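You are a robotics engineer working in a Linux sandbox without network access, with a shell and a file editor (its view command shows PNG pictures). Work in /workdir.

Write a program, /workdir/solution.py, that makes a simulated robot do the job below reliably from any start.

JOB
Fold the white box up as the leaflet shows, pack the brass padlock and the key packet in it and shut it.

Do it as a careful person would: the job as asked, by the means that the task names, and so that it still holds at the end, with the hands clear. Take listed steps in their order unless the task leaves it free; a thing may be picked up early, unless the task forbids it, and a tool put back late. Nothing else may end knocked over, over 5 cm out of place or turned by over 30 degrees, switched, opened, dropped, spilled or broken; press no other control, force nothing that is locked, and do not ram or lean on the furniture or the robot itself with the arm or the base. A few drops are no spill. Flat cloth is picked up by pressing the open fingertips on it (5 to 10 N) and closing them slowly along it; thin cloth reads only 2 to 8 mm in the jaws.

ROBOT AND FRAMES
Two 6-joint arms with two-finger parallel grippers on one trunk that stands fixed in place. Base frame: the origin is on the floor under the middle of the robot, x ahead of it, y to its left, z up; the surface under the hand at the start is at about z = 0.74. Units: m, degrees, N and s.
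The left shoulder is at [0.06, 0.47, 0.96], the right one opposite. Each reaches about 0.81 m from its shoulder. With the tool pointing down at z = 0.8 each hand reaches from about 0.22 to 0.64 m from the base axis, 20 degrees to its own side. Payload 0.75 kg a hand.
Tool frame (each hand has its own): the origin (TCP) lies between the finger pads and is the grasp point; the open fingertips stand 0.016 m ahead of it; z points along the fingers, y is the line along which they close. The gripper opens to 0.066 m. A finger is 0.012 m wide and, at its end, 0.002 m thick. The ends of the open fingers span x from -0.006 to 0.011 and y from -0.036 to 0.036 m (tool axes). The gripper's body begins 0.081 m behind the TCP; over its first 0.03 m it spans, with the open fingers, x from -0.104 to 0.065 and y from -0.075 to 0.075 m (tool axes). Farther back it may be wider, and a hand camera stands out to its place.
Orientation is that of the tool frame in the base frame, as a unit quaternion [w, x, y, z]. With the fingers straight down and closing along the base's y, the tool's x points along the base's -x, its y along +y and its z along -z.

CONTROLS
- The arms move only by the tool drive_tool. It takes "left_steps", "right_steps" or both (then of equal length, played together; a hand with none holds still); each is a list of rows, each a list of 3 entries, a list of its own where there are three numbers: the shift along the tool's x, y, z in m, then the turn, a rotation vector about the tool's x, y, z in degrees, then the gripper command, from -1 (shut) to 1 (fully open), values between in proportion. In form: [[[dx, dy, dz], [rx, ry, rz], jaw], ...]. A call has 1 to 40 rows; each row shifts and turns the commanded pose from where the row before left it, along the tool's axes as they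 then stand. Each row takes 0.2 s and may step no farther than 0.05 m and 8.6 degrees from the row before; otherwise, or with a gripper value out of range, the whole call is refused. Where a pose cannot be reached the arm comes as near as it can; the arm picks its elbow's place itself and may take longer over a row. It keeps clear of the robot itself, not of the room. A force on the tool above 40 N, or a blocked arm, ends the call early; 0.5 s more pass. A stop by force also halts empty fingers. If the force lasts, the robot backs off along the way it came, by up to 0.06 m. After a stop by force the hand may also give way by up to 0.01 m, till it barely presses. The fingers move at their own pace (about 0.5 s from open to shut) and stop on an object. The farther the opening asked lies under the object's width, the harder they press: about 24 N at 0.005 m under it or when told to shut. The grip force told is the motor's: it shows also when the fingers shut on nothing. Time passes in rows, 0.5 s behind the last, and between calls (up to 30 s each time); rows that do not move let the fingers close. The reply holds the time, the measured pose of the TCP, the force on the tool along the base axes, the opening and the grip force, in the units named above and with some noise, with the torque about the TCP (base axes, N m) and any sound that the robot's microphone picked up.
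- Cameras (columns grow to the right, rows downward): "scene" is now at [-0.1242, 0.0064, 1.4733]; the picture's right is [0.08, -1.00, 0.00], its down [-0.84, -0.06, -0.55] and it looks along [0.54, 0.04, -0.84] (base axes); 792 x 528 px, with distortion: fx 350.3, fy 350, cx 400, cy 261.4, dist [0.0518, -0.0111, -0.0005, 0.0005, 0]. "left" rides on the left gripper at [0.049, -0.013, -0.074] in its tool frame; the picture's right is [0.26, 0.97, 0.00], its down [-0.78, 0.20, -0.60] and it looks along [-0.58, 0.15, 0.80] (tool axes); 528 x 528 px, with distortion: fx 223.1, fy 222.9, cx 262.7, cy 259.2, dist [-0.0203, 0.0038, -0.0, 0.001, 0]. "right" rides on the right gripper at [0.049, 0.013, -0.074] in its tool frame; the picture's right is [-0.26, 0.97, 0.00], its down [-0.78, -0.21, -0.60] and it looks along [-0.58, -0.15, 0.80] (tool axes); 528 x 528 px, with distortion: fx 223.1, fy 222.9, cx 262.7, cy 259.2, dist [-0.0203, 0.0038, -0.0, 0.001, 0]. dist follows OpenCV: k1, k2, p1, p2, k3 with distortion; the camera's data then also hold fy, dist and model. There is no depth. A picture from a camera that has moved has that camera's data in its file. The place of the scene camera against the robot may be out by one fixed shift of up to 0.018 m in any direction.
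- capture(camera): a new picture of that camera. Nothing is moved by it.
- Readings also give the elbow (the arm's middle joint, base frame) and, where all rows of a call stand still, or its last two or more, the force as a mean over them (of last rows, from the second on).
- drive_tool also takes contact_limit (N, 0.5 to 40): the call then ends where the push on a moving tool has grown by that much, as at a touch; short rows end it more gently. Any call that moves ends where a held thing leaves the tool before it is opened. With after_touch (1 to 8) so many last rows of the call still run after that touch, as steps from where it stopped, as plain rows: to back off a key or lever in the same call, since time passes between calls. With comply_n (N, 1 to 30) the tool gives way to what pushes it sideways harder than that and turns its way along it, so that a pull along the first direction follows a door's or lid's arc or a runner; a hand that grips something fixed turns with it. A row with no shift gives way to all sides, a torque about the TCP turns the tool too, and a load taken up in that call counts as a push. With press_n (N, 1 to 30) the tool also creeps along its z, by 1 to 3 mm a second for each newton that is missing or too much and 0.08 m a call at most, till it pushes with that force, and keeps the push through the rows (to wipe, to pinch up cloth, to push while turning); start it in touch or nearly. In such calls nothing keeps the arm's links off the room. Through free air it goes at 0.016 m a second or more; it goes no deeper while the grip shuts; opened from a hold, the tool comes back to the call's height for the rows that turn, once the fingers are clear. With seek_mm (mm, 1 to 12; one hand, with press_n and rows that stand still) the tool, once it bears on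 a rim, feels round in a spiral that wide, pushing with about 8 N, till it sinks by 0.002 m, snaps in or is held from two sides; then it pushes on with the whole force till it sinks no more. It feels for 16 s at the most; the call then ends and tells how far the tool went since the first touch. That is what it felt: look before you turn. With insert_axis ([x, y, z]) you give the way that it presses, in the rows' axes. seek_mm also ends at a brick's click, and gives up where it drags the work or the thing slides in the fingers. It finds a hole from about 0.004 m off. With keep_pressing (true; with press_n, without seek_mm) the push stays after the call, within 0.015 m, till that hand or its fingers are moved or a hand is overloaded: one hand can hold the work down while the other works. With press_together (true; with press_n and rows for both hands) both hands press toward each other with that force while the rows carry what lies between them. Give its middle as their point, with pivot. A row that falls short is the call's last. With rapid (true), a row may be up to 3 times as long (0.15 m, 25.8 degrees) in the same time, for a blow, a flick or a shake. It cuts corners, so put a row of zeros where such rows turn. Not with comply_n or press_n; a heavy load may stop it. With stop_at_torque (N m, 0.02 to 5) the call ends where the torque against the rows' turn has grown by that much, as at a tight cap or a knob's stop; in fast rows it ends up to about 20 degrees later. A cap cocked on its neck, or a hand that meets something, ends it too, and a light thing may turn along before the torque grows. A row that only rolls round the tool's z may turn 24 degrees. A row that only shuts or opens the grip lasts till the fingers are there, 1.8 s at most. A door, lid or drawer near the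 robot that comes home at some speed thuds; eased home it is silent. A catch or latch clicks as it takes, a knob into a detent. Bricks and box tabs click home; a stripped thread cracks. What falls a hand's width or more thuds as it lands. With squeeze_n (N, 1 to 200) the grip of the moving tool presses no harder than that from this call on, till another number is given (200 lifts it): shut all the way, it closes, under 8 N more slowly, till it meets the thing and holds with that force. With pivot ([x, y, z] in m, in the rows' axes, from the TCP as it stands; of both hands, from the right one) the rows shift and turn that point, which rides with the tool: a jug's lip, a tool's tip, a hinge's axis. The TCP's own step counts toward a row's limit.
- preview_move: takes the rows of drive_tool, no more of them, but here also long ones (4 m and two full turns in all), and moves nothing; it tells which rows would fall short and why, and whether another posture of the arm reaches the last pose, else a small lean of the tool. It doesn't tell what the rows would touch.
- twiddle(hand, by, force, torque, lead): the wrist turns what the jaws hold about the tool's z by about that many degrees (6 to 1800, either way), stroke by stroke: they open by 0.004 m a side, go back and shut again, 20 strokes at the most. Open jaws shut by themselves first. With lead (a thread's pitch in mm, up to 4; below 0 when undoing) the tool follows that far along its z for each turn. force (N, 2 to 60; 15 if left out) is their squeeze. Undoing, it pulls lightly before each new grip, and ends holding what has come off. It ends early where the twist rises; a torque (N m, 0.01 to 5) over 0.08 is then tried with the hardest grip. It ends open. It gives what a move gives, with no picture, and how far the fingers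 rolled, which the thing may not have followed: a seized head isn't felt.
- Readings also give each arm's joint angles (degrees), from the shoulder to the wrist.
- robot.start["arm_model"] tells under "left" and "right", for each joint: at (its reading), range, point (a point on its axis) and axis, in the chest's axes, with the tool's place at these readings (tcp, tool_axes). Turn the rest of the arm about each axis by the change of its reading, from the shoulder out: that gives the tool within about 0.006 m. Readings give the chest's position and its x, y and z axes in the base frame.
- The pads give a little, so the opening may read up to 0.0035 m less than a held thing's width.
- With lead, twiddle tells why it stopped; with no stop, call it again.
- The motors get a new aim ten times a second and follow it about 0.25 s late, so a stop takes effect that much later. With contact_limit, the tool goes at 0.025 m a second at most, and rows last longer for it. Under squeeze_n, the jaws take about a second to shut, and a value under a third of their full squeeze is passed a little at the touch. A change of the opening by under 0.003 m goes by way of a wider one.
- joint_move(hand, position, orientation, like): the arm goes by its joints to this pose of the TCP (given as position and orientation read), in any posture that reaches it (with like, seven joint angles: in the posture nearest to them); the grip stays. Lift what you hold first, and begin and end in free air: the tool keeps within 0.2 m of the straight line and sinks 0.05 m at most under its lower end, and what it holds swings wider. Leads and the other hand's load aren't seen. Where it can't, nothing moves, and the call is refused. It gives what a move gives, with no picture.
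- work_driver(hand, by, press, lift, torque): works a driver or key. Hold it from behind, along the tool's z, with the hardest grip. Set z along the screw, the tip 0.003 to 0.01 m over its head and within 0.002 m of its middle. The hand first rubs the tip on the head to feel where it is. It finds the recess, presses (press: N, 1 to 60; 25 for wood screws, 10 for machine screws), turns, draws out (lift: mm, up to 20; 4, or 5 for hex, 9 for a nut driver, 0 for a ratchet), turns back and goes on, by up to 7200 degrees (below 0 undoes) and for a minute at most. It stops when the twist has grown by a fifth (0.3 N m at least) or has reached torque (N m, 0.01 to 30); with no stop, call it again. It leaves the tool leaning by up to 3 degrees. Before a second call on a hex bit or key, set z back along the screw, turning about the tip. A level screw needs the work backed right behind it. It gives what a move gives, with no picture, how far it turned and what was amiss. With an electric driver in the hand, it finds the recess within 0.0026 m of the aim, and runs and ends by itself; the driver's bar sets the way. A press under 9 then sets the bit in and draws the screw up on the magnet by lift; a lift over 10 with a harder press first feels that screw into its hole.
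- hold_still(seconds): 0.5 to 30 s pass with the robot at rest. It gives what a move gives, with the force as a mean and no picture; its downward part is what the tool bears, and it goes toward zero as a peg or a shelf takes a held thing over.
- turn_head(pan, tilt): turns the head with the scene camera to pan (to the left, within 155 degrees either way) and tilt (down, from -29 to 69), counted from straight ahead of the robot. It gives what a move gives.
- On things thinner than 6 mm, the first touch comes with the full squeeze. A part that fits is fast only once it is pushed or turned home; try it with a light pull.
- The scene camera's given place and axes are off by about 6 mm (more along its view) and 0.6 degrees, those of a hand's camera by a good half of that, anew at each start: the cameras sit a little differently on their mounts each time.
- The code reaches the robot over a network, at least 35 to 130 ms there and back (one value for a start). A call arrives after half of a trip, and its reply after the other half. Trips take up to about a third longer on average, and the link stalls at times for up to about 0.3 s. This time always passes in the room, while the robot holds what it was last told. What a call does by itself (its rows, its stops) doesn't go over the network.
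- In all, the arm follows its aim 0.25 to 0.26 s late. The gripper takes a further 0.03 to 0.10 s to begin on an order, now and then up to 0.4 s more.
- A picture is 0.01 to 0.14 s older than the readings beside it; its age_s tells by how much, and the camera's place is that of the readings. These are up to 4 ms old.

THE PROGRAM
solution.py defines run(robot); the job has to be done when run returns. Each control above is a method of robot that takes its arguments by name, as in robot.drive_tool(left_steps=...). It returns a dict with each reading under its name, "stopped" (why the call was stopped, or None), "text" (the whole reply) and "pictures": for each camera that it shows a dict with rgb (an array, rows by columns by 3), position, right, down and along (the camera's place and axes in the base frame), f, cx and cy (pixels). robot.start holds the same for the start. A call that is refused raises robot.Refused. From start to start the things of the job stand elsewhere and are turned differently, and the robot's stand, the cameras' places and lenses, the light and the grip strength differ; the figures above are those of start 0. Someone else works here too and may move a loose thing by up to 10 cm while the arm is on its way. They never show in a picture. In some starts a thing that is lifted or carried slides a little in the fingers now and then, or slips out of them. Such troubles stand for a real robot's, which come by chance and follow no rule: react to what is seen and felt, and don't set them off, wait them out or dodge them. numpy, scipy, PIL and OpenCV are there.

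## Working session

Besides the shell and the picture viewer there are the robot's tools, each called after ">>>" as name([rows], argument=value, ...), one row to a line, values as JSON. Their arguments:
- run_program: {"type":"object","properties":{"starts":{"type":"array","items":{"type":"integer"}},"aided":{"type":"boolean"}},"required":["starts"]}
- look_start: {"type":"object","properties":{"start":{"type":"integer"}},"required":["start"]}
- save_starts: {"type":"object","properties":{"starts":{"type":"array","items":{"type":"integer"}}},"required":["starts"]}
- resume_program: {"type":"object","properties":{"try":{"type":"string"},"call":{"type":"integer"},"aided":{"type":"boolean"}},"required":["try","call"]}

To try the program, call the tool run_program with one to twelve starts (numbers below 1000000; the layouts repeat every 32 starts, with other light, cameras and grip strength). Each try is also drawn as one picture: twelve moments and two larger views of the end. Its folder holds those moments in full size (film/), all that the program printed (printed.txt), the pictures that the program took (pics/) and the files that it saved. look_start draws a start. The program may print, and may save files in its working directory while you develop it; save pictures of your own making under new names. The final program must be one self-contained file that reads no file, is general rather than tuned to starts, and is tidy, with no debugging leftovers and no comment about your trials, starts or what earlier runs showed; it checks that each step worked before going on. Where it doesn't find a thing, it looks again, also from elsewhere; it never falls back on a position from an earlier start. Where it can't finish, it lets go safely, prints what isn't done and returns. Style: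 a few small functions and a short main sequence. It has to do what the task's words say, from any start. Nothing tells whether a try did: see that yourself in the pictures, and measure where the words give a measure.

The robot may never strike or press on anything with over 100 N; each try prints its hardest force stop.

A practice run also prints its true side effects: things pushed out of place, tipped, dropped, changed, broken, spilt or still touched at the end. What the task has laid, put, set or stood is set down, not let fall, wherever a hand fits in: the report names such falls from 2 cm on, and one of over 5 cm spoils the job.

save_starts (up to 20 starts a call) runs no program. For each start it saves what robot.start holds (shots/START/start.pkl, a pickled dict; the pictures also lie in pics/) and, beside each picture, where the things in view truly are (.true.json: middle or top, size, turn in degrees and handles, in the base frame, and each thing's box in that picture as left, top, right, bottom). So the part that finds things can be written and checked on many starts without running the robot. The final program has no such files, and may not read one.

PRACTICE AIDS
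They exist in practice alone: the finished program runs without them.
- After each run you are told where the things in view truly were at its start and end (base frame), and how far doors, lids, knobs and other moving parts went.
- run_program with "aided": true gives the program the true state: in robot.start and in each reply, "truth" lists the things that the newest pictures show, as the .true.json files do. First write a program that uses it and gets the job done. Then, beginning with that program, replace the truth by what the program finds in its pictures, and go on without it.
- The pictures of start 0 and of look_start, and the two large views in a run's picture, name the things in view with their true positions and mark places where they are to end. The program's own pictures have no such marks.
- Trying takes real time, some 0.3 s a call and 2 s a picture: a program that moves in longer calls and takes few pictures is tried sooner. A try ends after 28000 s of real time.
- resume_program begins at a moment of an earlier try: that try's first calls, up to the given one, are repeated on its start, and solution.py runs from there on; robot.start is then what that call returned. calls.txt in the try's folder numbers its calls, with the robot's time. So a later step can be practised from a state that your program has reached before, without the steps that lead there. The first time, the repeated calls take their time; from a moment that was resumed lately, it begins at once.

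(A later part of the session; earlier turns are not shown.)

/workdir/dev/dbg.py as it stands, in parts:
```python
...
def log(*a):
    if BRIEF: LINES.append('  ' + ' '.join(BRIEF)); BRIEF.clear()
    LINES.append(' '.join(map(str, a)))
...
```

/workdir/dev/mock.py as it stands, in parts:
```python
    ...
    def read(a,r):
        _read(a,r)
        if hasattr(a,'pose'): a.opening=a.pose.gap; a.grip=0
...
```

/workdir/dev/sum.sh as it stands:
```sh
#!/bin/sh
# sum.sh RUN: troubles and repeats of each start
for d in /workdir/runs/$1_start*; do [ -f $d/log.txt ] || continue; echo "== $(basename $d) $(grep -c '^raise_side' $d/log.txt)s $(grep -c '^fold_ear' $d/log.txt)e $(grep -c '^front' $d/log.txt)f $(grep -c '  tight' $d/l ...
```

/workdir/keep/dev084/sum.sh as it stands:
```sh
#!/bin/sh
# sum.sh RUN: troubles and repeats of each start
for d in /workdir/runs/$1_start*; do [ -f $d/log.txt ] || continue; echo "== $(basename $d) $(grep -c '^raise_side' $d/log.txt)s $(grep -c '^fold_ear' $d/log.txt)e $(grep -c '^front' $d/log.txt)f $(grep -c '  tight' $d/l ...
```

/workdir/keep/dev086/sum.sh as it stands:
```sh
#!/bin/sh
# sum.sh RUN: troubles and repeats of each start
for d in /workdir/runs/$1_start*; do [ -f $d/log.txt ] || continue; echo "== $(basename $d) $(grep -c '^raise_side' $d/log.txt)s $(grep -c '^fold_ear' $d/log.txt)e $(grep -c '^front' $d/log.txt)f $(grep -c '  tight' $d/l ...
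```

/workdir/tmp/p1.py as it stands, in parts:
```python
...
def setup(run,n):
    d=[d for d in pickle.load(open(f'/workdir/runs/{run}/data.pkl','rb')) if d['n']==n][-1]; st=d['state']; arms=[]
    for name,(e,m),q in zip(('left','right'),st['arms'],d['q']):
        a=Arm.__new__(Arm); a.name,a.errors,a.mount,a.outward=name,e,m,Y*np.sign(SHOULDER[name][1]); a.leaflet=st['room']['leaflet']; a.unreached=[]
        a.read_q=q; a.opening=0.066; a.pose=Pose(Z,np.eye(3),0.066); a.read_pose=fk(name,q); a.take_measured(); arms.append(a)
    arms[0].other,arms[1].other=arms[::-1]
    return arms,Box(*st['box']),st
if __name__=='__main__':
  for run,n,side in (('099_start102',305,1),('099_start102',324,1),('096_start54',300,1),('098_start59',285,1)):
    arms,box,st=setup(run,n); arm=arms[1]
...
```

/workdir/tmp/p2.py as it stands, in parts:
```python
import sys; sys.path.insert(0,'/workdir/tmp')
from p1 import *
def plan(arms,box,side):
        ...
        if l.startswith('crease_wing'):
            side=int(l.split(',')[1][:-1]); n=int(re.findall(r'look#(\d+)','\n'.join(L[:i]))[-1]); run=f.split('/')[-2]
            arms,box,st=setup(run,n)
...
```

>>> run_program(starts=[134,112,113,114,115,116,117,119], aided=true)

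```text
start 134: the program ran to its end; ended at 743 s after 397 calls; force stops 0; side effects: none; picture: runs/101_start134/film.png
truly, at the start (base frame, m): white box middle [0.529, -0.231, 0.741], turned 167.0 degrees; brass padlock middle [0.58, 0.158, 0.748], turned 39.0 degrees; white box inside top [0.529, -0.233, 0.743], turned 167.0 degrees; key packet middle [0.455, 0.067, 0.748], turned 135.0 degrees; white box right back ear middle [0.398, -0.302, 0.741], turned to 0.0 degrees (shut 90.0, open 0.0); white box right lid wing middle [0.387, -0.399, 0.741], turned to 0.0 degrees (shut 90.0, open 0.0); white box back wall middle [0.508, -0.327, 0.741], turned to -0.0 degrees (shut 90.0, open 0.0); white box lid middle [0.488, -0.418, 0.741], turned to 0.0 degrees (shut 90.0, open 0.0); white box right side middle [0.419, -0.206, 0.741], turned to -0.0 degrees (shut 90.0, open 0.0); white box right front ear middle [0.44, -0.111, 0.741], turned to -0.0 degrees (shut 90.0, open 0.0); white box lid flap middle [0.468, -0.504, 0.741], turned to 0.0 degrees (shut 90.0, open 0.0); white box left lid wing middle [0.586, -0.443, 0.741], turned to 0.0 degrees (shut 90.0, open 0.0); white box left back ear middle [0.618, -0.351, 0.741], turned to 0.0 degrees (shut 90.0, open 0.0); white box inner wall middle [0.564, -0.077, 0.741], turned to -0.0 degrees (shut 90.0, open 0.0); white box left side middle [0.64, -0.256, 0.741], turned to -0.0 degrees (shut 90.0, open 0.0); white box front wall middle [0.551, -0.135, 0.741], turned to -0.0 degrees (shut 90.0, open 0.0)
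truly, at the end (base frame, m): lever key middle [0.466, 0.527, 0.781], turned -90.0 degrees; deadbolt middle [0.464, 0.693, 0.749], turned -86.0 degrees; lock cover middle [0.563, 0.663, 0.747], turned -93.0 degrees; keyhole curtain middle [0.526, 0.772, 0.749], turned -65.0 degrees; white box wall top middle [0.447, 0.107, 0.794], turned to 93.5 degrees (shut 90.0, open 0.0)
truly, parts that move: white box right back ear turns from 90 (shut) to 0 (open) degrees: 0 at the start, -27.9 to 158.9 on the way, 89.5 at the end; white box right lid wing turns from 90 (shut) to 0 (open) degrees: 0 at the start, 0 to 162.3 on the way, 94.2 at the end; white box back wall turns from 90 (shut) to 0 (open) degrees: -0 at the start, -0.6 to 90.5 on the way, 87.7 at the end; white box lid turns from 90 (shut) to 0 (open) degrees: 0 at the start, -0.5 to 93.7 on the way, 93.7 at the end; white box right side turns from 90 (shut) to 0 (open) degrees: -0 at the start, -0 to 146.8 on the way, 89.7 at the end; white box right front ear turns from 90 (shut) to 0 (open) degrees: -0 at the start, -47.4 to 163 on the way, 89.6 at the end; white box lid flap turns from 90 (shut) to 0 (open) degrees: 0 at the start, -0.1 to 115.1 on the way, 86.1 at the end; white box left lid wing turns from 90 (shut) to 0 (open) degrees: 0 at the start, 0 to 164.7 on the way, 95.2 at the end
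END t743 box 444 38 178  R=90 L=90 rf=90 lf=90 rb=90 lb=90 F=90 T=94 I=86 B=88 lid=94 rw=94 lw=95 flap=86

start 112: the program ran to its end; ended at 700 s after 367 calls; force stops 0; side effects: none; picture: runs/101_start112/film.png
truly, at the start (base frame, m): white box middle [0.379, -0.054, 0.741], turned 176.0 degrees; brass padlock middle [0.349, 0.253, 0.748], turned 178.0 degrees; white box inside top [0.379, -0.056, 0.743], turned 176.0 degrees; key packet middle [0.455, 0.24, 0.748], turned -109.0 degrees; white box back wall middle [0.372, -0.152, 0.741], turned to -0.0 degrees (shut 90.0, open 0.0); white box right side middle [0.266, -0.046, 0.741], turned to -0.0 degrees (shut 90.0, open 0.0); white box right back ear middle [0.259, -0.143, 0.741], turned to 0.0 degrees (shut 90.0, open 0.0); white box inner wall middle [0.39, 0.103, 0.741], turned to -0.0 degrees (shut 90.0, open 0.0); white box front wall middle [0.386, 0.044, 0.741], turned to -0.0 degrees (shut 90.0, open 0.0); white box right front ear middle [0.273, 0.051, 0.741], turned to -0.0 degrees (shut 90.0, open 0.0); white box left side middle [0.492, -0.062, 0.741], turned to -0.0 degrees (shut 90.0, open 0.0); white box wall top middle [0.388, 0.074, 0.741], turned to -0.0 degrees (shut 90.0, open 0.0); white box left back ear middle [0.485, -0.16, 0.741], turned to 0.0 degrees (shut 90.0, open 0.0); white box lid middle [0.365, -0.245, 0.741], turned to -0.0 degrees (shut 90.0, open 0.0); white box right lid wing middle [0.263, -0.241, 0.741], turned to 0.0 degrees (shut 90.0, open 0.0); white box left front ear middle [0.499, 0.035, 0.741], turned to -0.0 degrees (shut 90.0, open 0.0)
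truly, at the end (base frame, m): lever key middle [0.315, 0.627, 0.781], turned -90.0 degrees; cover screw middle [0.313, 0.657, 0.765], turned 90.0 degrees; cover screw middle [0.313, 0.683, 0.765], turned 90.0 degrees; lock cover middle [0.413, 0.763, 0.747], turned -93.0 degrees; deadbolt middle [0.314, 0.793, 0.749], turned -86.0 degrees; white box wall top middle [0.382, 0.108, 0.794], turned to 93.8 degrees (shut 90.0, open 0.0); white box front wall middle [0.381, 0.112, 0.768], turned to 89.5 degrees (shut 90.0, open 0.0); white box inner wall middle [0.382, 0.105, 0.768], turned to 85.4 degrees (shut 90.0, open 0.0); white box lid flap middle [0.382, 0.1, 0.768], turned to 85.7 degrees (shut 90.0, open 0.0)
truly, parts that move: white box back wall turns from 90 (shut) to 0 (open) degrees: -0 at the start, -0.4 to 90.5 on the way, 87.7 at the end; white box right side turns from 90 (shut) to 0 (open) degrees: -0 at the start, -0 to 157.4 on the way, 90.4 at the end; white box right back ear turns from 90 (shut) to 0 (open) degrees: 0 at the start, -63.1 to 161.2 on the way, 89.5 at the end; white box inner wall turns from 90 (shut) to 0 (open) degrees: -0 at the start, -0 to 110.8 on the way, 85.4 at the end; white box front wall turns from 90 (shut) to 0 (open) degrees: -0 at the start, -0.1 to 90.5 on the way, 89.5 at the end; white box right front ear turns from 90 (shut) to 0 (open) degrees: -0 at the start, -67.3 to 159.8 on the way, 89.6 at the end; white box left side turns from 90 (shut) to 0 (open) degrees: -0 at the start, -0 to 151.7 on the way, 91 at the end; white box wall top turns from 90 (shut) to 0 (open) degrees: -0 at the start, -0 to 94.7 on the way, 93.8 at the end
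END t700 box 382 40 180  R=90 L=91 rf=90 lf=90 rb=90 lb=90 F=90 T=94 I=85 B=88 lid=94 rw=93 lw=95 flap=86

start 113: the program ran to its end; ended at 877 s after 458 calls; force stops 2, the hardest at 52 N; side effects: none; picture: runs/101_start113/film.png
truly, at the start (base frame, m): white box middle [0.418, -0.183, 0.741], turned 177.0 degrees; brass padlock middle [0.689, 0.16, 0.748], turned -19.0 degrees; white box inside top [0.418, -0.184, 0.743], turned 177.0 degrees; key packet middle [0.468, 0.241, 0.748], turned 75.0 degrees; cover screw middle [0.413, 0.633, 0.765], turned 90.0 degrees; lever key middle [0.415, 0.577, 0.781], turned -90.0 degrees; deadbolt middle [0.414, 0.743, 0.749], turned -86.0 degrees; white box right front ear middle [0.31, -0.08, 0.741], turned to -0.0 degrees (shut 90.0, open 0.0); white box right side middle [0.305, -0.178, 0.741], turned to -0.0 degrees (shut 90.0, open 0.0); white box front wall middle [0.423, -0.084, 0.741], turned to -0.0 degrees (shut 90.0, open 0.0); white box wall top middle [0.424, -0.055, 0.741], turned to -0.0 degrees (shut 90.0, open 0.0); white box inner wall middle [0.426, -0.025, 0.741], turned to -0.0 degrees (shut 90.0, open 0.0); keyhole curtain middle [0.476, 0.822, 0.749], turned -65.0 degrees; white box right back ear middle [0.301, -0.275, 0.741], turned to 0.0 degrees (shut 90.0, open 0.0); lock cover middle [0.513, 0.713, 0.747], turned -93.0 degrees; white box back wall middle [0.414, -0.281, 0.741], turned to -0.0 degrees (shut 90.0, open 0.0)
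truly, at the end (base frame, m): lever key middle [0.415, 0.577, 0.781], turned -90.0 degrees; deadbolt middle [0.414, 0.743, 0.749], turned -86.0 degrees; lock cover middle [0.513, 0.713, 0.747], turned -93.0 degrees; white box wall top middle [0.409, 0.099, 0.794], turned to 93.7 degrees (shut 90.0, open 0.0)
truly, parts that move: white box right front ear turns from 90 (shut) to 0 (open) degrees: -0 at the start, -63.2 to 159.7 on the way, 89.6 at the end; white box right side turns from 90 (shut) to 0 (open) degrees: -0 at the start, -0 to 156.2 on the way, 90.5 at the end; white box front wall turns from 90 (shut) to 0 (open) degrees: -0 at the start, -0.1 to 90.5 on the way, 89.5 at the end; white box wall top turns from 90 (shut) to 0 (open) degrees: -0 at the start, -0 to 94.6 on the way, 93.7 at the end; white box inner wall turns from 90 (shut) to 0 (open) degrees: -0 at the start, -0 to 109.6 on the way, 85.6 at the end; white box right back ear turns from 90 (shut) to 0 (open) degrees: 0 at the start, -60.1 to 161.8 on the way, 89.5 at the end; white box back wall turns from 90 (shut) to 0 (open) degrees: -0 at the start, -0.6 to 90.5 on the way, 87.7 at the end; white box left front ear turns from 90 (shut) to 0 (open) degrees: -0 at the start, -44.9 to 160.6 on the way, 89.6 at the end
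END t877 box 406 31 177  R=90 L=90 rf=90 lf=90 rb=90 lb=90 F=90 T=94 I=86 B=88 lid=94 rw=92 lw=94 flap=86

start 114: the program ran to its end; ended at 860 s after 468 calls; force stops 0; side effects: none; picture: runs/101_start114/film.png
truly, at the start (base frame, m): white box middle [0.413, -0.08, 0.741], turned 154.0 degrees; brass padlock middle [0.347, 0.101, 0.748], turned -130.0 degrees; white box inside top [0.412, -0.081, 0.743], turned 154.0 degrees; key packet middle [0.604, 0.136, 0.748], turned -129.0 degrees; deadbolt middle [0.364, 0.693, 0.749], turned -86.0 degrees; keyhole curtain middle [0.426, 0.772, 0.749], turned -65.0 degrees; cover screw middle [0.363, 0.583, 0.765], turned 90.0 degrees; cover screw middle [0.363, 0.557, 0.765], turned 90.0 degrees; lever key middle [0.365, 0.527, 0.781], turned -90.0 degrees; lock cover middle [0.463, 0.663, 0.747], turned -93.0 degrees; lock case middle [0.403, 0.898, 0.76], turned -90.0 degrees; white box right back ear middle [0.269, -0.119, 0.741], turned to 0.0 degrees (shut 90.0, open 0.0); white box back wall middle [0.37, -0.168, 0.741], turned to -0.0 degrees (shut 90.0, open 0.0); white box right side middle [0.311, -0.031, 0.741], turned to -0.0 degrees (shut 90.0, open 0.0); white box right lid wing middle [0.236, -0.211, 0.741], turned to 0.0 degrees (shut 90.0, open 0.0); white box lid middle [0.33, -0.252, 0.741], turned to -0.0 degrees (shut 90.0, open 0.0)
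truly, at the end (base frame, m): lever key middle [0.365, 0.527, 0.781], turned -90.0 degrees; cover screw middle [0.363, 0.583, 0.765], turned 90.0 degrees; lock cover middle [0.463, 0.663, 0.747], turned -93.0 degrees; deadbolt middle [0.364, 0.693, 0.749], turned -86.0 degrees; keyhole curtain middle [0.426, 0.772, 0.749], turned -65.0 degrees; yellow screwdriver middle [0.563, 0.698, 0.755], turned -88.0 degrees; white box wall top middle [0.394, 0.102, 0.794], turned to 93.4 degrees (shut 90.0, open 0.0); white box front wall middle [0.394, 0.106, 0.768], turned to 89.5 degrees (shut 90.0, open 0.0)
truly, parts that move: white box right back ear turns from 90 (shut) to 0 (open) degrees: 0 at the start, -69.8 to 160.2 on the way, 89.5 at the end; white box back wall turns from 90 (shut) to 0 (open) degrees: -0 at the start, -0.4 to 90.5 on the way, 87.6 at the end; white box right side turns from 90 (shut) to 0 (open) degrees: -0 at the start, -0 to 158.2 on the way, 90.1 at the end; white box right lid wing turns from 90 (shut) to 0 (open) degrees: 0 at the start, 0 to 160.2 on the way, 93.2 at the end; white box lid turns from 90 (shut) to 0 (open) degrees: -0 at the start, -0.5 to 92.6 on the way, 92.6 at the end; white box left back ear turns from 90 (shut) to 0 (open) degrees: 0 at the start, -37.6 to 160.4 on the way, 89.5 at the end; white box right front ear turns from 90 (shut) to 0 (open) degrees: -0 at the start, -68.1 to 161.4 on the way, 89.6 at the end; white box lid flap turns from 90 (shut) to 0 (open) degrees: 0 at the start, 0 to 114.6 on the way, 87.1 at the end
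END t860 box 392 34 178  R=90 L=90 rf=90 lf=90 rb=90 lb=90 F=90 T=93 I=86 B=88 lid=93 rw=93 lw=94 flap=87

start 115: the program ran to its end; ended at 724 s after 389 calls; force stops 0; side effects: none; picture: runs/101_start115/film.png
truly, at the start (base frame, m): white box middle [0.34, -0.151, 0.741], turned -173.0 degrees; brass padlock middle [0.532, 0.08, 0.748], turned 4.0 degrees; white box inside top [0.34, -0.152, 0.743], turned -173.0 degrees; key packet middle [0.4, 0.183, 0.748], turned 118.0 degrees; white box inner wall middle [0.322, 0.006, 0.741], turned to -0.0 degrees (shut 90.0, open 0.0); white box wall top middle [0.325, -0.023, 0.741], turned to -0.0 degrees (shut 90.0, open 0.0); white box front wall middle [0.328, -0.053, 0.741], turned to -0.0 degrees (shut 90.0, open 0.0); white box left front ear middle [0.441, -0.041, 0.741], turned to -0.0 degrees (shut 90.0, open 0.0); white box right front ear middle [0.216, -0.067, 0.741], turned to -0.0 degrees (shut 90.0, open 0.0); white box right side middle [0.227, -0.164, 0.741], turned to -0.0 degrees (shut 90.0, open 0.0); white box right back ear middle [0.239, -0.261, 0.741], turned to 0.0 degrees (shut 90.0, open 0.0); white box back wall middle [0.351, -0.248, 0.741], turned to -0.0 degrees (shut 90.0, open 0.0); white box left side middle [0.452, -0.138, 0.741], turned to -0.0 degrees (shut 90.0, open 0.0); white box left back ear middle [0.463, -0.235, 0.741], turned to 0.0 degrees (shut 90.0, open 0.0); white box right lid wing middle [0.261, -0.356, 0.741], turned to 0.0 degrees (shut 90.0, open 0.0); white box lid middle [0.362, -0.341, 0.741], turned to -0.0 degrees (shut 90.0, open 0.0)
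truly, at the end (base frame, m): lever key middle [0.316, 0.527, 0.781], turned -90.0 degrees; lock cover middle [0.413, 0.663, 0.747], turned -93.0 degrees; deadbolt middle [0.314, 0.693, 0.749], turned -86.0 degrees; keyhole curtain middle [0.376, 0.772, 0.749], turned -65.0 degrees; yellow screwdriver middle [0.513, 0.698, 0.755], turned -88.0 degrees; white box wall top middle [0.386, 0.104, 0.794], turned to 93.6 degrees (shut 90.0, open 0.0); white box front wall middle [0.386, 0.107, 0.768], turned to 89.5 degrees (shut 90.0, open 0.0); stock carton middle [0.7, 0.46, 0.785], turned -95.0 degrees; white box inner wall middle [0.386, 0.1, 0.768], turned to 85.6 degrees (shut 90.0, open 0.0)
truly, parts that move: white box inner wall turns from 90 (shut) to 0 (open) degrees: -0 at the start, -0 to 108.7 on the way, 85.6 at the end; white box wall top turns from 90 (shut) to 0 (open) degrees: -0 at the start, -0 to 94.6 on the way, 93.6 at the end; white box front wall turns from 90 (shut) to 0 (open) degrees: -0 at the start, -0.1 to 90.5 on the way, 89.5 at the end; white box left front ear turns from 90 (shut) to 0 (open) degrees: -0 at the start, -49.3 to 160.9 on the way, 89.6 at the end; white box right front ear turns from 90 (shut) to 0 (open) degrees: -0 at the start, -67.7 to 160.6 on the way, 89.6 at the end; white box right side turns from 90 (shut) to 0 (open) degrees: -0 at the start, -0 to 157.6 on the way, 90.1 at the end; white box right back ear turns from 90 (shut) to 0 (open) degrees: 0 at the start, -63.7 to 161.4 on the way, 89.5 at the end; white box back wall turns from 90 (shut) to 0 (open) degrees: -0 at the start, -0.9 to 90.6 on the way, 87.8 at the end
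END t724 box 386 35 179  R=90 L=90 rf=90 lf=90 rb=90 lb=90 F=90 T=94 I=86 B=88 lid=94 rw=93 lw=95 flap=86

start 116: the program ran to its end; ended at 717 s after 373 calls; force stops 0; side effects: none; picture: runs/101_start116/film.png
truly, at the start (base frame, m): white box middle [0.399, 0.023, 0.741], turned 164.0 degrees; brass padlock middle [0.59, 0.288, 0.748], turned -133.0 degrees; white box inside top [0.398, 0.022, 0.743], turned 164.0 degrees; key packet middle [0.344, 0.291, 0.748], turned -25.0 degrees; white box back wall middle [0.372, -0.071, 0.741], turned to -0.0 degrees (shut 90.0, open 0.0); white box right back ear middle [0.263, -0.04, 0.741], turned to 0.0 degrees (shut 90.0, open 0.0); white box right side middle [0.29, 0.054, 0.741], turned to -0.0 degrees (shut 90.0, open 0.0); white box lid middle [0.347, -0.161, 0.741], turned to -0.0 degrees (shut 90.0, open 0.0); white box left back ear middle [0.481, -0.101, 0.741], turned to 0.0 degrees (shut 90.0, open 0.0); white box right lid wing middle [0.248, -0.136, 0.741], turned to 0.0 degrees (shut 90.0, open 0.0); white box left side middle [0.508, -0.007, 0.741], turned to -0.0 degrees (shut 90.0, open 0.0); white box front wall middle [0.425, 0.118, 0.741], turned to -0.0 degrees (shut 90.0, open 0.0); white box inner wall middle [0.442, 0.175, 0.741], turned to -0.0 degrees (shut 90.0, open 0.0); white box right front ear middle [0.317, 0.148, 0.741], turned to -0.0 degrees (shut 90.0, open 0.0); white box left lid wing middle [0.444, -0.191, 0.741], turned to 0.0 degrees (shut 90.0, open 0.0); white box wall top middle [0.434, 0.147, 0.741], turned to -0.0 degrees (shut 90.0, open 0.0)
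truly, at the end (base frame, m): lever key middle [0.366, 0.677, 0.781], turned -90.0 degrees; cover screw middle [0.363, 0.733, 0.765], turned 90.0 degrees; white box wall top middle [0.39, 0.106, 0.794], turned to 93.9 degrees (shut 90.0, open 0.0); lock cover middle [0.463, 0.813, 0.747], turned -93.0 degrees; white box front wall middle [0.39, 0.109, 0.768], turned to 89.5 degrees (shut 90.0, open 0.0)
truly, parts that move: white box back wall turns from 90 (shut) to 0 (open) degrees: -0 at the start, -0.9 to 90.5 on the way, 87.7 at the end; white box right back ear turns from 90 (shut) to 0 (open) degrees: 0 at the start, -72.1 to 160.9 on the way, 89.5 at the end; white box right side turns from 90 (shut) to 0 (open) degrees: -0 at the start, -0 to 159 on the way, 90.2 at the end; white box lid turns from 90 (shut) to 0 (open) degrees: -0 at the start, -0.4 to 93.2 on the way, 93.2 at the end; white box left back ear turns from 90 (shut) to 0 (open) degrees: 0 at the start, -39 to 159.7 on the way, 89.5 at the end; white box right lid wing turns from 90 (shut) to 0 (open) degrees: 0 at the start, 0 to 158.7 on the way, 92.8 at the end; white box left side turns from 90 (shut) to 0 (open) degrees: -0 at the start, -0 to 150.6 on the way, 90.2 at the end; white box front wall turns from 90 (shut) to 0 (open) degrees: -0 at the start, -0.1 to 90.5 on the way, 89.5 at the end
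END t717 box 388 37 178  R=90 L=90 rf=90 lf=90 rb=90 lb=90 F=90 T=94 I=85 B=88 lid=93 rw=93 lw=95 flap=87

start 117: the program ran to its end; ended at 742 s after 397 calls; force stops 0; side effects: none; picture: runs/101_start117/film.png
truly, at the start (base frame, m): white box middle [0.421, -0.107, 0.741], turned 168.0 degrees; brass padlock middle [0.319, 0.169, 0.748], turned -52.0 degrees; white box inside top [0.421, -0.109, 0.743], turned 168.0 degrees; key packet middle [0.49, 0.233, 0.748], turned 107.0 degrees; white box right side middle [0.311, -0.084, 0.741], turned to -0.0 degrees (shut 90.0, open 0.0); white box right back ear middle [0.291, -0.179, 0.741], turned to 0.0 degrees (shut 90.0, open 0.0); white box back wall middle [0.401, -0.203, 0.741], turned to -0.0 degrees (shut 90.0, open 0.0); white box right front ear middle [0.331, 0.012, 0.741], turned to -0.0 degrees (shut 90.0, open 0.0); white box front wall middle [0.441, -0.011, 0.741], turned to -0.0 degrees (shut 90.0, open 0.0); white box wall top middle [0.448, 0.019, 0.741], turned to -0.0 degrees (shut 90.0, open 0.0); white box right lid wing middle [0.282, -0.277, 0.741], turned to 0.0 degrees (shut 90.0, open 0.0); white box lid middle [0.383, -0.294, 0.741], turned to -0.0 degrees (shut 90.0, open 0.0); white box left side middle [0.532, -0.13, 0.741], turned to -0.0 degrees (shut 90.0, open 0.0); white box inner wall middle [0.453, 0.047, 0.741], turned to -0.0 degrees (shut 90.0, open 0.0); white box left back ear middle [0.512, -0.225, 0.741], turned to 0.0 degrees (shut 90.0, open 0.0); white box left front ear middle [0.552, -0.034, 0.741], turned to -0.0 degrees (shut 90.0, open 0.0)
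truly, at the end (base frame, m): lever key middle [0.315, 0.577, 0.781], turned -90.0 degrees; lock cover middle [0.413, 0.713, 0.747], turned -93.0 degrees; deadbolt middle [0.314, 0.743, 0.749], turned -86.0 degrees; keyhole curtain middle [0.376, 0.822, 0.749], turned -65.0 degrees; yellow screwdriver middle [0.513, 0.748, 0.755], turned -88.0 degrees; white box wall top middle [0.392, 0.111, 0.794], turned to 93.5 degrees (shut 90.0, open 0.0); white box front wall middle [0.392, 0.115, 0.768], turned to 89.5 degrees (shut 90.0, open 0.0)
truly, parts that move: white box right side turns from 90 (shut) to 0 (open) degrees: -0 at the start, -0 to 156.9 on the way, 90 at the end; white box right back ear turns from 90 (shut) to 0 (open) degrees: 0 at the start, -62.6 to 160.4 on the way, 89.5 at the end; white box back wall turns from 90 (shut) to 0 (open) degrees: -0 at the start, -0.9 to 90.5 on the way, 87.7 at the end; white box right front ear turns from 90 (shut) to 0 (open) degrees: -0 at the start, -65.2 to 158.5 on the way, 89.6 at the end; white box front wall turns from 90 (shut) to 0 (open) degrees: -0 at the start, -0.1 to 90.5 on the way, 89.5 at the end; white box wall top turns from 90 (shut) to 0 (open) degrees: -0 at the start, -0 to 93.7 on the way, 93.5 at the end; white box right lid wing turns from 90 (shut) to 0 (open) degrees: 0 at the start, 0 to 162.5 on the way, 94.5 at the end; white box lid turns from 90 (shut) to 0 (open) degrees: -0 at the start, -0.5 to 93.7 on the way, 93.7 at the end
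END t742 box 391 43 179  R=90 L=90 rf=90 lf=90 rb=90 lb=90 F=90 T=94 I=86 B=88 lid=94 rw=94 lw=98 flap=86

start 119: the program ran to its end; ended at 698 s after 383 calls; force stops 0; side effects: none; picture: runs/101_start119/film.png
truly, at the start (base frame, m): white box middle [0.424, -0.049, 0.741], turned -173.0 degrees; brass padlock middle [0.382, 0.335, 0.748], turned -17.0 degrees; white box inside top [0.424, -0.051, 0.743], turned -173.0 degrees; key packet middle [0.422, 0.204, 0.748], turned -35.0 degrees; white box right side middle [0.312, -0.063, 0.741], turned to -0.0 degrees (shut 90.0, open 0.0); white box inner wall middle [0.406, 0.107, 0.741], turned to -0.0 degrees (shut 90.0, open 0.0); white box right back ear middle [0.323, -0.159, 0.741], turned to 0.0 degrees (shut 90.0, open 0.0); white box right front ear middle [0.3, 0.034, 0.741], turned to -0.0 degrees (shut 90.0, open 0.0); white box wall top middle [0.409, 0.078, 0.741], turned to -0.0 degrees (shut 90.0, open 0.0); white box front wall middle [0.413, 0.048, 0.741], turned to -0.0 degrees (shut 90.0, open 0.0); white box back wall middle [0.435, -0.147, 0.741], turned to -0.0 degrees (shut 90.0, open 0.0); white box right lid wing middle [0.345, -0.254, 0.741], turned to 0.0 degrees (shut 90.0, open 0.0); white box left front ear middle [0.525, 0.061, 0.741], turned to -0.0 degrees (shut 90.0, open 0.0); white box lid middle [0.446, -0.239, 0.741], turned to -0.0 degrees (shut 90.0, open 0.0); white box left side middle [0.536, -0.036, 0.741], turned to -0.0 degrees (shut 90.0, open 0.0); white box left back ear middle [0.548, -0.133, 0.741], turned to 0.0 degrees (shut 90.0, open 0.0)
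truly, at the end (base frame, m): lever key middle [0.366, 0.627, 0.781], turned -90.0 degrees; lock cover middle [0.463, 0.763, 0.747], turned -93.0 degrees; deadbolt middle [0.364, 0.793, 0.749], turned -86.0 degrees; white box wall top middle [0.38, 0.105, 0.794], turned to 93.7 degrees (shut 90.0, open 0.0); white box front wall middle [0.38, 0.108, 0.768], turned to 89.5 degrees (shut 90.0, open 0.0); white box inner wall middle [0.38, 0.101, 0.768], turned to 85.5 degrees (shut 90.0, open 0.0)
truly, parts that move: white box right side turns from 90 (shut) to 0 (open) degrees: -0 at the start, -0 to 146.8 on the way, 89.7 at the end; white box inner wall turns from 90 (shut) to 0 (open) degrees: -0 at the start, -0 to 108.8 on the way, 85.5 at the end; white box right back ear turns from 90 (shut) to 0 (open) degrees: 0 at the start, -27.9 to 161.2 on the way, 89.5 at the end; white box right front ear turns from 90 (shut) to 0 (open) degrees: -0 at the start, -27.9 to 158.9 on the way, 89.6 at the end; white box wall top turns from 90 (shut) to 0 (open) degrees: -0 at the start, -0 to 93.9 on the way, 93.7 at the end; white box front wall turns from 90 (shut) to 0 (open) degrees: -0 at the start, -0.1 to 90.5 on the way, 89.5 at the end; white box back wall turns from 90 (shut) to 0 (open) degrees: -0 at the start, -0.6 to 90.5 on the way, 87.6 at the end; white box right lid wing turns from 90 (shut) to 0 (open) degrees: 0 at the start, 0 to 160.1 on the way, 93 at the end
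END t698 box 379 36 179  R=90 L=90 rf=90 lf=90 rb=90 lb=90 F=90 T=94 I=86 B=88 lid=93 rw=93 lw=95 flap=87
```

```bash
cd /workdir && dev/sum.sh 101; sed -n 1,32p runs/101_start113/log.txt | sed 's/ \+/ /g' | cut -c1-220
```

```text
== 101_start112 2s 4e 1f 2t 2w 2fl 1l 1sh 0rh
END t700 box 382 40 180  R=90 L=91 rf=90 lf=90 rb=90 lb=90 F=90 T=94 I=85 B=88 lid=94 rw=93 lw=95 flap=86
== 101_start113 2s 4e 1f 1t 4w 2fl 1l 1sh 10rh
  ! 638.1 stopped in row 4 (right hand): the force on the tool passed its limit at 40 N (the readings are from after the
  TROUBLE crease_wing the arms were stopped: stopped in row 4 (right hand): the force on the tool passed its lim t638 box 465 103 178 tilt28 -
  ! 677.6 stopped in row 4 (right hand): the force on the tool passed its limit at 52 N (the readings are from after the
  TROUBLE crease_wing the arms were stopped: stopped in row 4 (right hand): the force on the tool passed its lim t678 box 468 104 177 tilt28 -
END t877 box 406 31 177  R=90 L=90 rf=90 lf=90 rb=90 lb=90 F=90 T=94 I=86 B=88 lid=94 rw=92 lw=94 flap=86
== 101_start114 2s 5e 2f 3t 2w 2fl 1l 1sh 5rh
  TROUBLE fetch the jaws did not get the thing t107 box 413 -80 154  -
  ! 130.5 stopped in row 16 (left hand): the held thing left the tool; the commanded pose is now the measured one
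  TROUBLE fetch the arms were stopped: stopped in row 16 (left hand): the held thing left the tool; the co t130 box 413 -80 154  -
  ! 341.2 left hand out of reach, approached as far as the arm can: row 3 (row 3: the arm would meet the robot's body; s
  TROUBLE fold_ear the arms were stopped: out of reach t341 box 385 -24 179  -
END t860 box 392 34 178  R=90 L=90 rf=90 lf=90 rb=90 lb=90 F=90 T=93 I=86 B=88 lid=93 rw=93 lw=94 flap=87
== 101_start115 2s 4e 1f 1t 2w 2fl 1l 1sh 3rh
END t724 box 386 35 179  R=90 L=90 rf=90 lf=90 rb=90 lb=90 F=90 T=94 I=86 B=88 lid=94 rw=93 lw=95 flap=86
== 101_start116 2s 4e 1f 1t 2w 2fl 1l 1sh 0rh
  ! 90.6 right hand out of reach, approached as far as the arm can: row 3 (row 3: joint 6 at its end (1 is at the shoul
  TROUBLE travel the arms were stopped: out of reach t91 box 399 23 164  -
END t717 box 388 37 178  R=90 L=90 rf=90 lf=90 rb=90 lb=90 F=90 T=94 I=85 B=88 lid=93 rw=93 lw=95 flap=87
== 101_start117 2s 4e 2f 2t 2w 2fl 1l 1sh 1rh
END t742 box 391 43 179  R=90 L=90 rf=90 lf=90 rb=90 lb=90 F=90 T=94 I=86 B=88 lid=94 rw=94 lw=98 flap=86
== 101_start119 2s 4e 1f 1t 2w 2fl 1l 1sh 3rh
END t698 box 379 36 179  R=90 L=90 rf=90 lf=90 rb=90 lb=90 F=90 T=94 I=86 B=88 lid=93 rw=93 lw=95 flap=87
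== 101_start134 2s 4e 1f 2t 2w 2fl 1l 1sh 0rh
END t743 box 444 38 178  R=90 L=90 rf=90 lf=90 rb=90 lb=90 F=90 T=94 I=86 B=88 lid=94 rw=94 lw=95 flap=86
ready [(10, np.float64(5.5)), (10, np.float64(4.6))] t98 box 418 -183 177 [3.9 4.9] room 305 665 350
 found padlock 0.71 [683 151] 340 d[-5 1] -1
 found packet 0.78 [471 245] 164 d[-1 -1] -1
 found padlock 0.74 [553 215] 356 d[-2 0] -3
 found packet 0.78 [471 245] 164 d[-1 -1] -1
 found padlock 0.69 [552 214] 2 d[-3 -1] 3
 here l e[1 0 1] r[0 0 0] F[ 3 -1 4] g65.7/0
 grip l e[1 0 0] r[0 0 0] F[1 1 6] g39.3/33
 found padlock 0.72 [555 281] 94 d[-3 0] 4
 found packet 0.79 [471 245] 164 d[-1 -1] -1
 found packet 0.79 [471 245] 164 d[-1 -1] -1
 found padlock 0.74 [557 281] 94 d[-1 0] 4
 found packet 0.84 [468 244] 164 d[-4 -2] -1
 here l e[-1 -2 0] r[0 0 0] F[ 1 -1 4] g66.0/0
 grip l e[-1 -1 -1] r[0 0 0] F[-4 2 6] g42.4/33
 found packet 0.78 [461 281] 274 d[-2 -1] 4
 found padlock 0.68 [557 281] 92 d[-1 0] 2
look#100 0.99 t165 box 418 -183 177 d[-1 0] 0.7 l9.00 l9.00 l0.98[ 1. 0.9 0.2 0.4 -6.5 -1.5]
look#107 0.99 t176 box 452 -82 178 d[-1 -1] 0.4 
 rehome False l e[ 4 7 -1] r[0 0 0] F[12 -2 -1] g66.1/0
look#115 0.98 t188 box 466 -29 179 d[-1 -1] -0.1 
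raise_side ('side', 1)
 F15 >18@13 off 0 1st(-2 R=23) 2nd(-5 R=35) R=139 rf=-7 rb=-7 [-30. 24.] held R=156 rf=-63 rb=-60 [-31. 17.] F[ 2. 4. 20.]
look#136 0.94 t236 box 461 -23 180 d[-1 -1] -0.2 R=93(-1) rf=-35(-2) rb=-33(+0) 
 rehome False r e[-6 -2 0] r[0 0 0] F[-9 -7 1] g66.0/0
look#146 0.94 t251 box 385 -31 180 d[-2 -1] -0.1 R=89(+0) 
raise_side ('side', -1)
 F25 >31@13 off 0 1st(-2 L=28) 2nd(-7 L=38) L=135 [-29. 28.] held L=151 lf=-45 lb=-39 [-29. 16.] F[ 9. 3. 18.]
look#167 0.92 t299 box 379 -25 179 d[-1 -1] 0.5 L=90(+0) lf=-24(+0) lb=-20(+0) 
 rehome False l e[6 2 2] r[0 0 0] F[ 13 -10 -2] g65.4/0
 rehome False r e[-4 5 3] r[0 0 0] F[-10 -6 1] g66.0/0
look#178 0.95 t313 box 391 -32 178 d[-1 -1] 0.7 
```

```bash
cd /workdir && grep -A22 -m1 "^crease_wing" runs/101_start113/log.txt | sed 's/ \+/ /g' | cut -c1-220; grep -n "63[0-9]\.\|67[0-9]\." runs/101_start113/calls.txt; for s in 114 117; do echo; grep -A24 -m1 "^front" runs/101_start$s/log.txt | sed 's/ \+/ /g' | cut -c1-200; done
```

```text
crease_wing ('wing', -1)
 flat t570 box 386 105 179 tilt28 B=28 l e[0 1 0] r[0 0 0] F[ 1 -5 22] g0.0/26
 F25 >22@13 off 1 1st(-2 lw=29) 2nd(-5 lw=38) lw=155 [-29. 14.] held lw=161 [-30. 11.] F[-3. -3. 5.]
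look#316 0.85 t612 box 387 117 179 d[-3 -1] 0.2 flap=14(+5) lw=95(+0) 
 rehome False r e[ 1 -5 3] r[0 0 0] F[11 4 -3] g66.0/0
look#325 0.85 t625 box 464 112 178 d[-2 -1] 0.3 
crease_wing ('wing', 1)
 flat t633 box 463 102 178 tilt28 - l e[0 1 0] r[0 0 0] F[ 5 -6 20] g0.1/26
 ! 638.1 stopped in row 4 (right hand): the force on the tool passed its limit at 40 N (the readings are from after the
 TROUBLE crease_wing the arms were stopped: stopped in row 4 (right hand): the force on the tool passed its lim t638 box 465 103 178 tilt28 -
look#340 0.88 t652 box 463 102 178 tilt28 d[-2 5] -0.3 TIPPED 27 l0.87
look#347 0.85 t664 box 464 110 178 d[-3 -1] -0.0 
crease_wing ('wing', 1)
 flat t672 box 463 101 178 tilt28 - l e[0 2 0] r[0 0 0] F[ 1 0 21] g0.1/26
 ! 677.6 stopped in row 4 (right hand): the force on the tool passed its limit at 52 N (the readings are from after the
 TROUBLE crease_wing the arms were stopped: stopped in row 4 (right hand): the force on the tool passed its lim t678 box 468 104 177 tilt28 -
look#362 0.88 t691 box 465 101 177 tilt28 d[-1 6] 0.2 TIPPED 27 l0.88
look#369 0.86 t703 box 466 110 177 d[-3 -1] 0.4 
crease_wing ('wing', 1)
 rehome False l e[-3 5 -6] r[0 0 0] F[-11 12 1] g0.0/23
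 flat t712 box 465 101 177 tilt28 rb=89 l e[1 1 1] r[0 0 0] F[-4 5 21] g0.0/23
 F17 >20@13 off 0 1st(-2 rw=22) 2nd(-4 rw=35) rw=153 [-26. 12.] held rw=158 [-29. 11.] F[-7. -4. 6.]
look#390 0.85 t748 box 467 110 177 d[-3 -1] 0.3 rb=88(+5) rw=92(-1) l0.89
328:328 632.7 s drive_tool
329:329 636.7 s drive_tool
330:330 638.1 s drive_tool
350:350 672.2 s drive_tool
351:351 676.2 s drive_tool
352:352 677.6 s drive_tool
353:353 679.8 s drive_tool

front
 F18 >21@13 off 1 1st(-16 -) 2nd(1 F=4.9 T=16.4 I=14.7) F=0.1 T=3.2 I=-1.6 [21. 44.] held - [21. 44.] F[-8. 12. 3.]
 rehome False l e[2 2 5] r[0 0 0] F[10 -4 -5] g0.1/18
 creased t456 box 388 -26 178 - l e[ 1 2 -1] r[0 0 0] F[-7 4 6] g0.1/18
 over - l e[-6 -3 -2] r[0 0 0] F[-7 8 4] g56.1/0
 tight F=-0.0 T=3.3 I=-1.5 l e[-5 -6 0] r[ 0 0 -1] F[ 13 -18 -6] g0.0/18
 slid t478 box 388 -27 178 F=0.1 T=3.4 I=-1.5 l e[-3 3 -7] r[0 1 0] F[-5 6 23] g0.0/18
 F=0.1 T=3.4 I=-1.5 r e[ -5 -5 -11] r[0 1 0] F[ 1 7 21] g0.0/17
 pressed F=0.1 T=3.4 I=-1.5 r e[ -7 -5 -11] r[-1 1 0] F[-1 -2 19] g0.0/17
look#278 0.94 t488 box 388 -27 178 d[ 0 -1] 0.2 R=87(-1) lf=86(+7) F=0(-6) T=3(+7) I=-2(+6) l0.86
look#282 0.90 t492 box 388 -27 178 d[ 0 -1] 0.3 lf=86(+6) T=3(-6) I=-2(+6) 
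front
 F15 >21@13 off -1 1st(-4 T=26 I=16) 2nd(-6 F=3 T=32) T=42 [31. 40.] held - [31. 40.] F[-8. 17. 4.]
 creased t518 box 389 -27 178 F=0.4 T=19.2 I=4.3 l e[0 2 1] r[0 0 0] F[-7 4 5] g0.1/17
 over lf=89 F=87 T=40 I=13 l e[-1 -3 3] r[0 0 1] F[-7 8 6] g56.9/1
 tight t529 box 389 -26 178 F=88.8 T=80.2 I=87.4 l e[-1 -4 2] r[-1 0 0] F[ 12 -16 -6] g17.4/18
 tight t532 box 390 -26 178 F=90.0 T=69.5 I=110.5 l e[0 1 4] r[0 0 0] F[ 2 -1 -1] g8.4/23
 ! 543.4 heard: click, click
 slid t543 box 391 -27 178 F=90.3 T=94.1 I=86.4 l e[1 0 2] r[0 0 0] F[-7 10 27] g8.5/24
 F=90.3 T=94.1 I=86.4 r e[-2 -3 -5] r[0 1 0] F[ 0 0 24] g0.2/18
 pressed t547 box 393 -24 180 F=90.2 T=94.3 I=86.2 r e[-3 -4 -6] r[ 0 1 -1] F[ 0 -2 20] g0.2/18
look#308 0.95 t554 box 393 -24 180 d[ 0 -1] 0.1 R=90(-1) lf=90(+2) F=90(+1) T=94(-53) I=85(-30) l0.87
 rehome False l e[4 3 5] r[ 0 -1 0] F[12 -4 -3] g66.1/0
 rehome False l e[ 1 3 -5] r[0 0 0] F[-9 8 1] g66.1/0
 rehome False r e[ 5 -5 0] r[0 0 0] F[12 8 -2] g65.5/0

front
 F16 >17@13 off 1 1st(-2 T=19 I=16) 2nd(-3 T=25) T=39 [35. 42.] held - [35. 42.] F[-11. 19. 8.]
 creased t373 box 384 -18 178 T=17 I=5 l e[2 1 2] r[0 0 0] F[-6 4 6] g0.0/23
 over F=88.8 T=36.5 I=13.2 l e[-1 -2 4] r[0 0 0] F[-5 6 6] g56.4/0
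 tight F=90.0 T=70.6 I=109.6 l e[2 1 2] r[0 0 0] F[ 3 -1 -5] g8.2/32
 slid t395 box 377 -25 178 F=90.4 T=74.6 I=105.7 l e[-5 -7 5] r[-1 0 0] F[ 4 -9 30] g8.2/33
 F=90.4 T=74.6 I=105.7 r e[-11 6 -1] r[0 1 1] F[ 1 5 21] g0.1/23
 pressed t398 box 379 -24 179 F=90.5 T=75.8 I=103.2 r e[-11 6 -1] r[0 1 1] F[ 1 9 21] g0.1/24
look#225 0.94 t405 box 379 -28 180 d[0 0] -0.7 F=90(+1) T=77(-38) I=102(-48) 
front
 creased t415 box 378 -27 180 rb=94 l e[-1 -1 1] r[0 0 0] F[ 1 -3 3] g49.9/0
 over - l e[-1 -1 1] r[0 0 0] F[ 0 -1 3] g49.9/0
 tight t420 box 379 -27 179 tilt1 F=89.7 T=78.7 I=101.7 l e[ 0 1 -6] r[0 0 0] F[ 16 -18 -12] g8.2/34
 ! 432.5 heard: click, click
 slid t432 box 378 -27 181 F=90.3 T=83.1 I=97.5 l e[-1 2 -5] r[0 0 1] F[-2 1 21] g8.2/34
 F=90.3 T=83.1 I=97.5 r e[ 0 -2 -2] r[0 0 0] F[ 3 9 22] g0.0/26
 pressed t436 box 379 -24 182 F=90.5 T=93.5 I=85.7 r e[-1 -2 -3] r[0 1 0] F[ 1 -2 21] g0.0/25
look#241 0.94 t442 box 379 -24 182 d[0 0] -0.5 T=94(-6) I=86(+6) l0.88
look#249 0.93 t454 box 376 88 180 d[1 0] -0.9 
ease_flap flap
 F21 >18@13 off 1 1st(-1 flap=21) 2nd(-2 flap=32) flap=47 [30. 29.] held - [30. 29.] F[-11. -13. 5.]
look#263 0.94 t481 box 373 95 179 d[1 0] -0.5 flap=22(-1) 
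raise_lid back
 took t491 box 373 94 179 lid=3 flap=42 r e[1 5 3] r[1 0 0] F[2 6 3] g2.0/33
 up t497 box 370 90 177 B=76 lid=6 flap=4 r e[-3 -2 -4] r[ 0 1 -1] F[-11 -17 -14] g1.9/33
```

```bash
cd /workdir && cat > tmp/p6.py <<'E'
import sys; sys.path.insert(0,'/workdir/tmp')
from p2 import *
for run,n in (('101_start113',325),('101_start113',347),('101_start113',369),('100_start109',304),('099_start102',324),('101_start134',0)):
    if not n:
        L=open(f'/workdir/runs/{run}/log.txt').read(); import re; n=int(re.findall(r'look#(\d+)',L[:L.rindex('crease_wing')])[-1])
    arms,box,st=setup(run,n); print(run,n,box.centre.round(3).tolist(),end=' '); plan(arms,box,1)
E
python3 tmp/p6.py; ls runs/101_start113/film
```

```text
101_start113 325 [0.466, 0.116, 0.74] ['r0.72', 'l0.87'] flip 1 z [0.02, 0.64, -0.77] x [0.02, 0.77, 0.64] pin z [0.36, -0.45, -0.82] pin x [-0.51, 0.64, -0.57]
     19(7,1) 27(7,1) 24(4,1) 49(7,1) 51(7,1) 43(4,3)
101_start113 347 [0.465, 0.114, 0.74] ['r0.72', 'l0.88'] flip 1 z [0.02, 0.64, -0.77] x [0.03, 0.77, 0.64] pin z [0.36, -0.45, -0.82] pin x [-0.51, 0.64, -0.57]
     18(7,1) 27(7,1) 23(4,1) 49(7,1) 51(7,1) 43(4,3)
101_start113 369 [0.467, 0.114, 0.74] ['r0.63', 'l0.89'] flip -1 z [0.03, 0.64, -0.77] x [-0.03, -0.77, -0.64] pin z [0.18, -0.54, -0.82] pin x [0.95, 0.32, 0.0]
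     21(8,3) 24(3,3) 19(3,3) 58(8,3) 58(7,3) 41(3,0)
100_start109 304 [0.459, 0.12, 0.74] ['r0.72', 'l0.82'] flip 1 z [0.01, 0.64, -0.77] x [0.01, 0.77, 0.64] pin z [0.18, -0.54, -0.82] pin x [0.95, 0.32, -0.0]
     30(7,3) 32(4,3) 28(4,3) 67(7,3) 67(8,3) 59(4,0)
099_start102 324 [0.506, 0.12, 0.74] ['l1.00[ 0.9  0.8  0.   0.5 -5.2 -3.1  1.   0.3]', 'l0.84'] flip 1 z [0.01, 0.5, -0.87] x [0.02, 0.87, 0.5] pin z [0.47, -0.53, -0.71] pin x [-0.86, -0.09, -0.5]
     30(7,1) 37(0,1) 34(4,1) 51(7,1) 39(4,1) 27(4,1)
101_start134 305 [0.505, 0.12, 0.74] ['l1.04[ 0.9  0.9  0.   0.5 -5.2 -3.1  1.   0.4]', 'l0.84'] flip 1 z [0.01, 0.5, -0.87] x [0.02, 0.87, 0.5] pin z [0.47, -0.53, -0.71] pin x [-0.86, -0.09, -0.5]
     30(7,1) 38(0,1) 34(4,1) 52(7,1) 39(4,1) 27(4,1)
00_0s.png
01_77s.png
02_142s.png
03_188s.png
04_333s.png
05_412s.png
06_549s.png
07_652s.png
08_740s.png
09_780s.png
10_827s.png
11_877s.png
```

```bash
cd /workdir && cat dev/offline.py | cut -c1-200; grep -n "def \|^class " dev/eyes.py; sed -n '/^class View/,/def moved/p' dev/eyes.py; sed -n '/def project/,/^$/p' dev/eyes.py; ls runs/101_start113/pics | tail -8
```

```text
import sys, glob, json, pickle, types
sys.path.insert(0, '/workdir')
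src = ''.join(open('/workdir/dev/%s.py' % n).read() for n in ('core', 'box', 'eyes', 'ops', 'bench', 'job', 'dbg'))
exec(src)
def pic(path):
    J = json.load(open(path[:-4] + '.json')); J['rgb'] = cv2.imread(path)[..., ::-1]; return J
def looks(run):
    """each look of a run: truth box, state, views"""
    D = [d for d in pickle.load(open(f'/workdir/runs/{run}/data.pkl', 'rb')) if d['tag'] == 'look']
    fs = sorted(glob.glob(f'/workdir/runs/{run}/pics/*.png'))
    trip = [fs[i:i + 3] for i in range(3, len(fs) - 2) if [f.split('_')[-1] for f in fs[i:i + 3]] == ['scene.png', 'left.png', 'right.png'] and int(fs[i + 2].split('/')[-1][:3]) - int(fs[i].split('/')
    trip = trip[-len(D):]; D = D[-len(trip):]
    for d, t in zip(D, trip):
        def views(d=d, t=t):
            st = d['state']; out = [View(pic(t[0])).moved(*st['rest']['head'])]
            for name, f, (e, m), q in zip(('left', 'right'), t[1:], st['arms'], d['q']):
                a = Arm.__new__(Arm); a.name, a.errors, a.mount = name, e, m
                out.append(View(pic(f)).moved(*a.camera(q)))
            return out
        TR.clear(); TR.update(d['truth'])
        yield d, true_box(), views
11:def grid(low, high, z=TABLE + CARD, cell=CELL):
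16:def sample(image, pixels, outside=0.0):
20:class View:
23:    def __init__(self, picture):
41:    def moved(self, place, axes):
46:    def nudged(self, by):
50:    def project(self, points):
59:    def colour(self, name, points, unknown=0.0):
63:    def search(self, shape, around, span, yaws):
85:    def steps(self, box, reach):
99:    def support(self, box):
105:def fit(scene, spread, reaches):
118:        def misses(x):
131:class Fingers:
134:    def __init__(self, gap):
142:    def edges(self, eye):
145:    def outlines(self, faces):
149:def block(place, yaw, xs, ys, zs):
153:def padlock(place, yaw):
157:def packet(place, yaw):
161:def card(bends):
165:def find_blank(view):
176:def agreement(box, views, unknown=()):
182:def settle(box, views, reaches, loose):
184:    def scene(x):
190:def follow(box, views, loose):
192:    def score(each, unknown=()):
206:class Room:
209:    def __init__(self, view, box):
class View:
    """A picture, sorted into colours, and the place of its camera."""

    def __init__(self, picture):
        self.lens, self.place = picture, np.array(picture['position'])
        self.axes = np.column_stack([picture[k] for k in ('right', 'down', 'along')])
        rgb = gaussian_filter(np.float32(picture['rgb']) + 3, (0.7, 0.7, 0))
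        pixels = self.project(grid((0.25, -0.45), (0.65, 0.3), cell=0.005)).reshape(-1, 2)
        seen = np.stack([sample(rgb[..., i], pixels, 1) for i in range(3)], -1)
        wood = (np.abs(np.diff(np.log(seen / WOOD))) < 0.17).all(1) & (seen[:, 0] > 60)
        rgb *= WOOD / np.median(seen[wood], 0) if wood.sum() > 40 else 1 / 200
        red, yellow = np.moveaxis(-np.diff(np.log(rgb)), 2, 0)
        light = rgb.max(2)
        blue = (red + yellow < -0.3) & (rgb[..., 2] > 0.2)
        robot = cv2.morphologyEx(np.uint8((light < 0.36) & ~blue & (red + yellow < 0.4)), cv2.MORPH_OPEN, np.ones((4, 4)))
        self.shade, self.hidden = rgb[..., 2].copy(), np.float32(cv2.dilate(robot, np.ones((9, 9))))
        self.colours = {'white': (np.abs(red + yellow) < 0.28) & (light > 0.4), 'brass': (yellow > 0.5) & (light > 0.3),
                        'label': np.clip((rgb[..., 2] - 0.45) / 0.25, 0, 1) * (np.abs(red + yellow) < 0.35),
                        'blue': np.clip((0.7 - rgb[..., 0]) / 0.25, 0, 1) * np.clip((0.3 - red - yellow) / 0.35, 0, 1),
                        'wood': (np.abs(red - 0.245) < 0.08) & (np.abs(yellow - 0.34) < 0.12) & (light > 0.4)}

    def moved(self, place, axes):
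    def project(self, points):
        v, lens = (points - self.place) @ self.axes, self.lens
        x, y = (np.clip(v[..., i] / np.maximum(v[..., 2], 0.001), -1.8, 1.8) for i in (0, 1))
        k1, k2, p1, p2, k3 = lens['dist']
        r = x * x + y * y
        bulge = 1 + k1 * r + k2 * r ** 2 + k3 * r ** 3
        return np.stack([lens['f'] * (x * bulge + 2 * p1 * x * y + p2 * (r + 2 * x * x)) + lens['cx'],
                         lens['fy'] * (y * bulge + 2 * p2 * x * y + p1 * (r + 2 * y * y)) + lens['cy']], -1)

476_right.json
476_right.png
495_scene.json
495_scene.png
496_left.json
496_left.png
497_right.json
497_right.png
```

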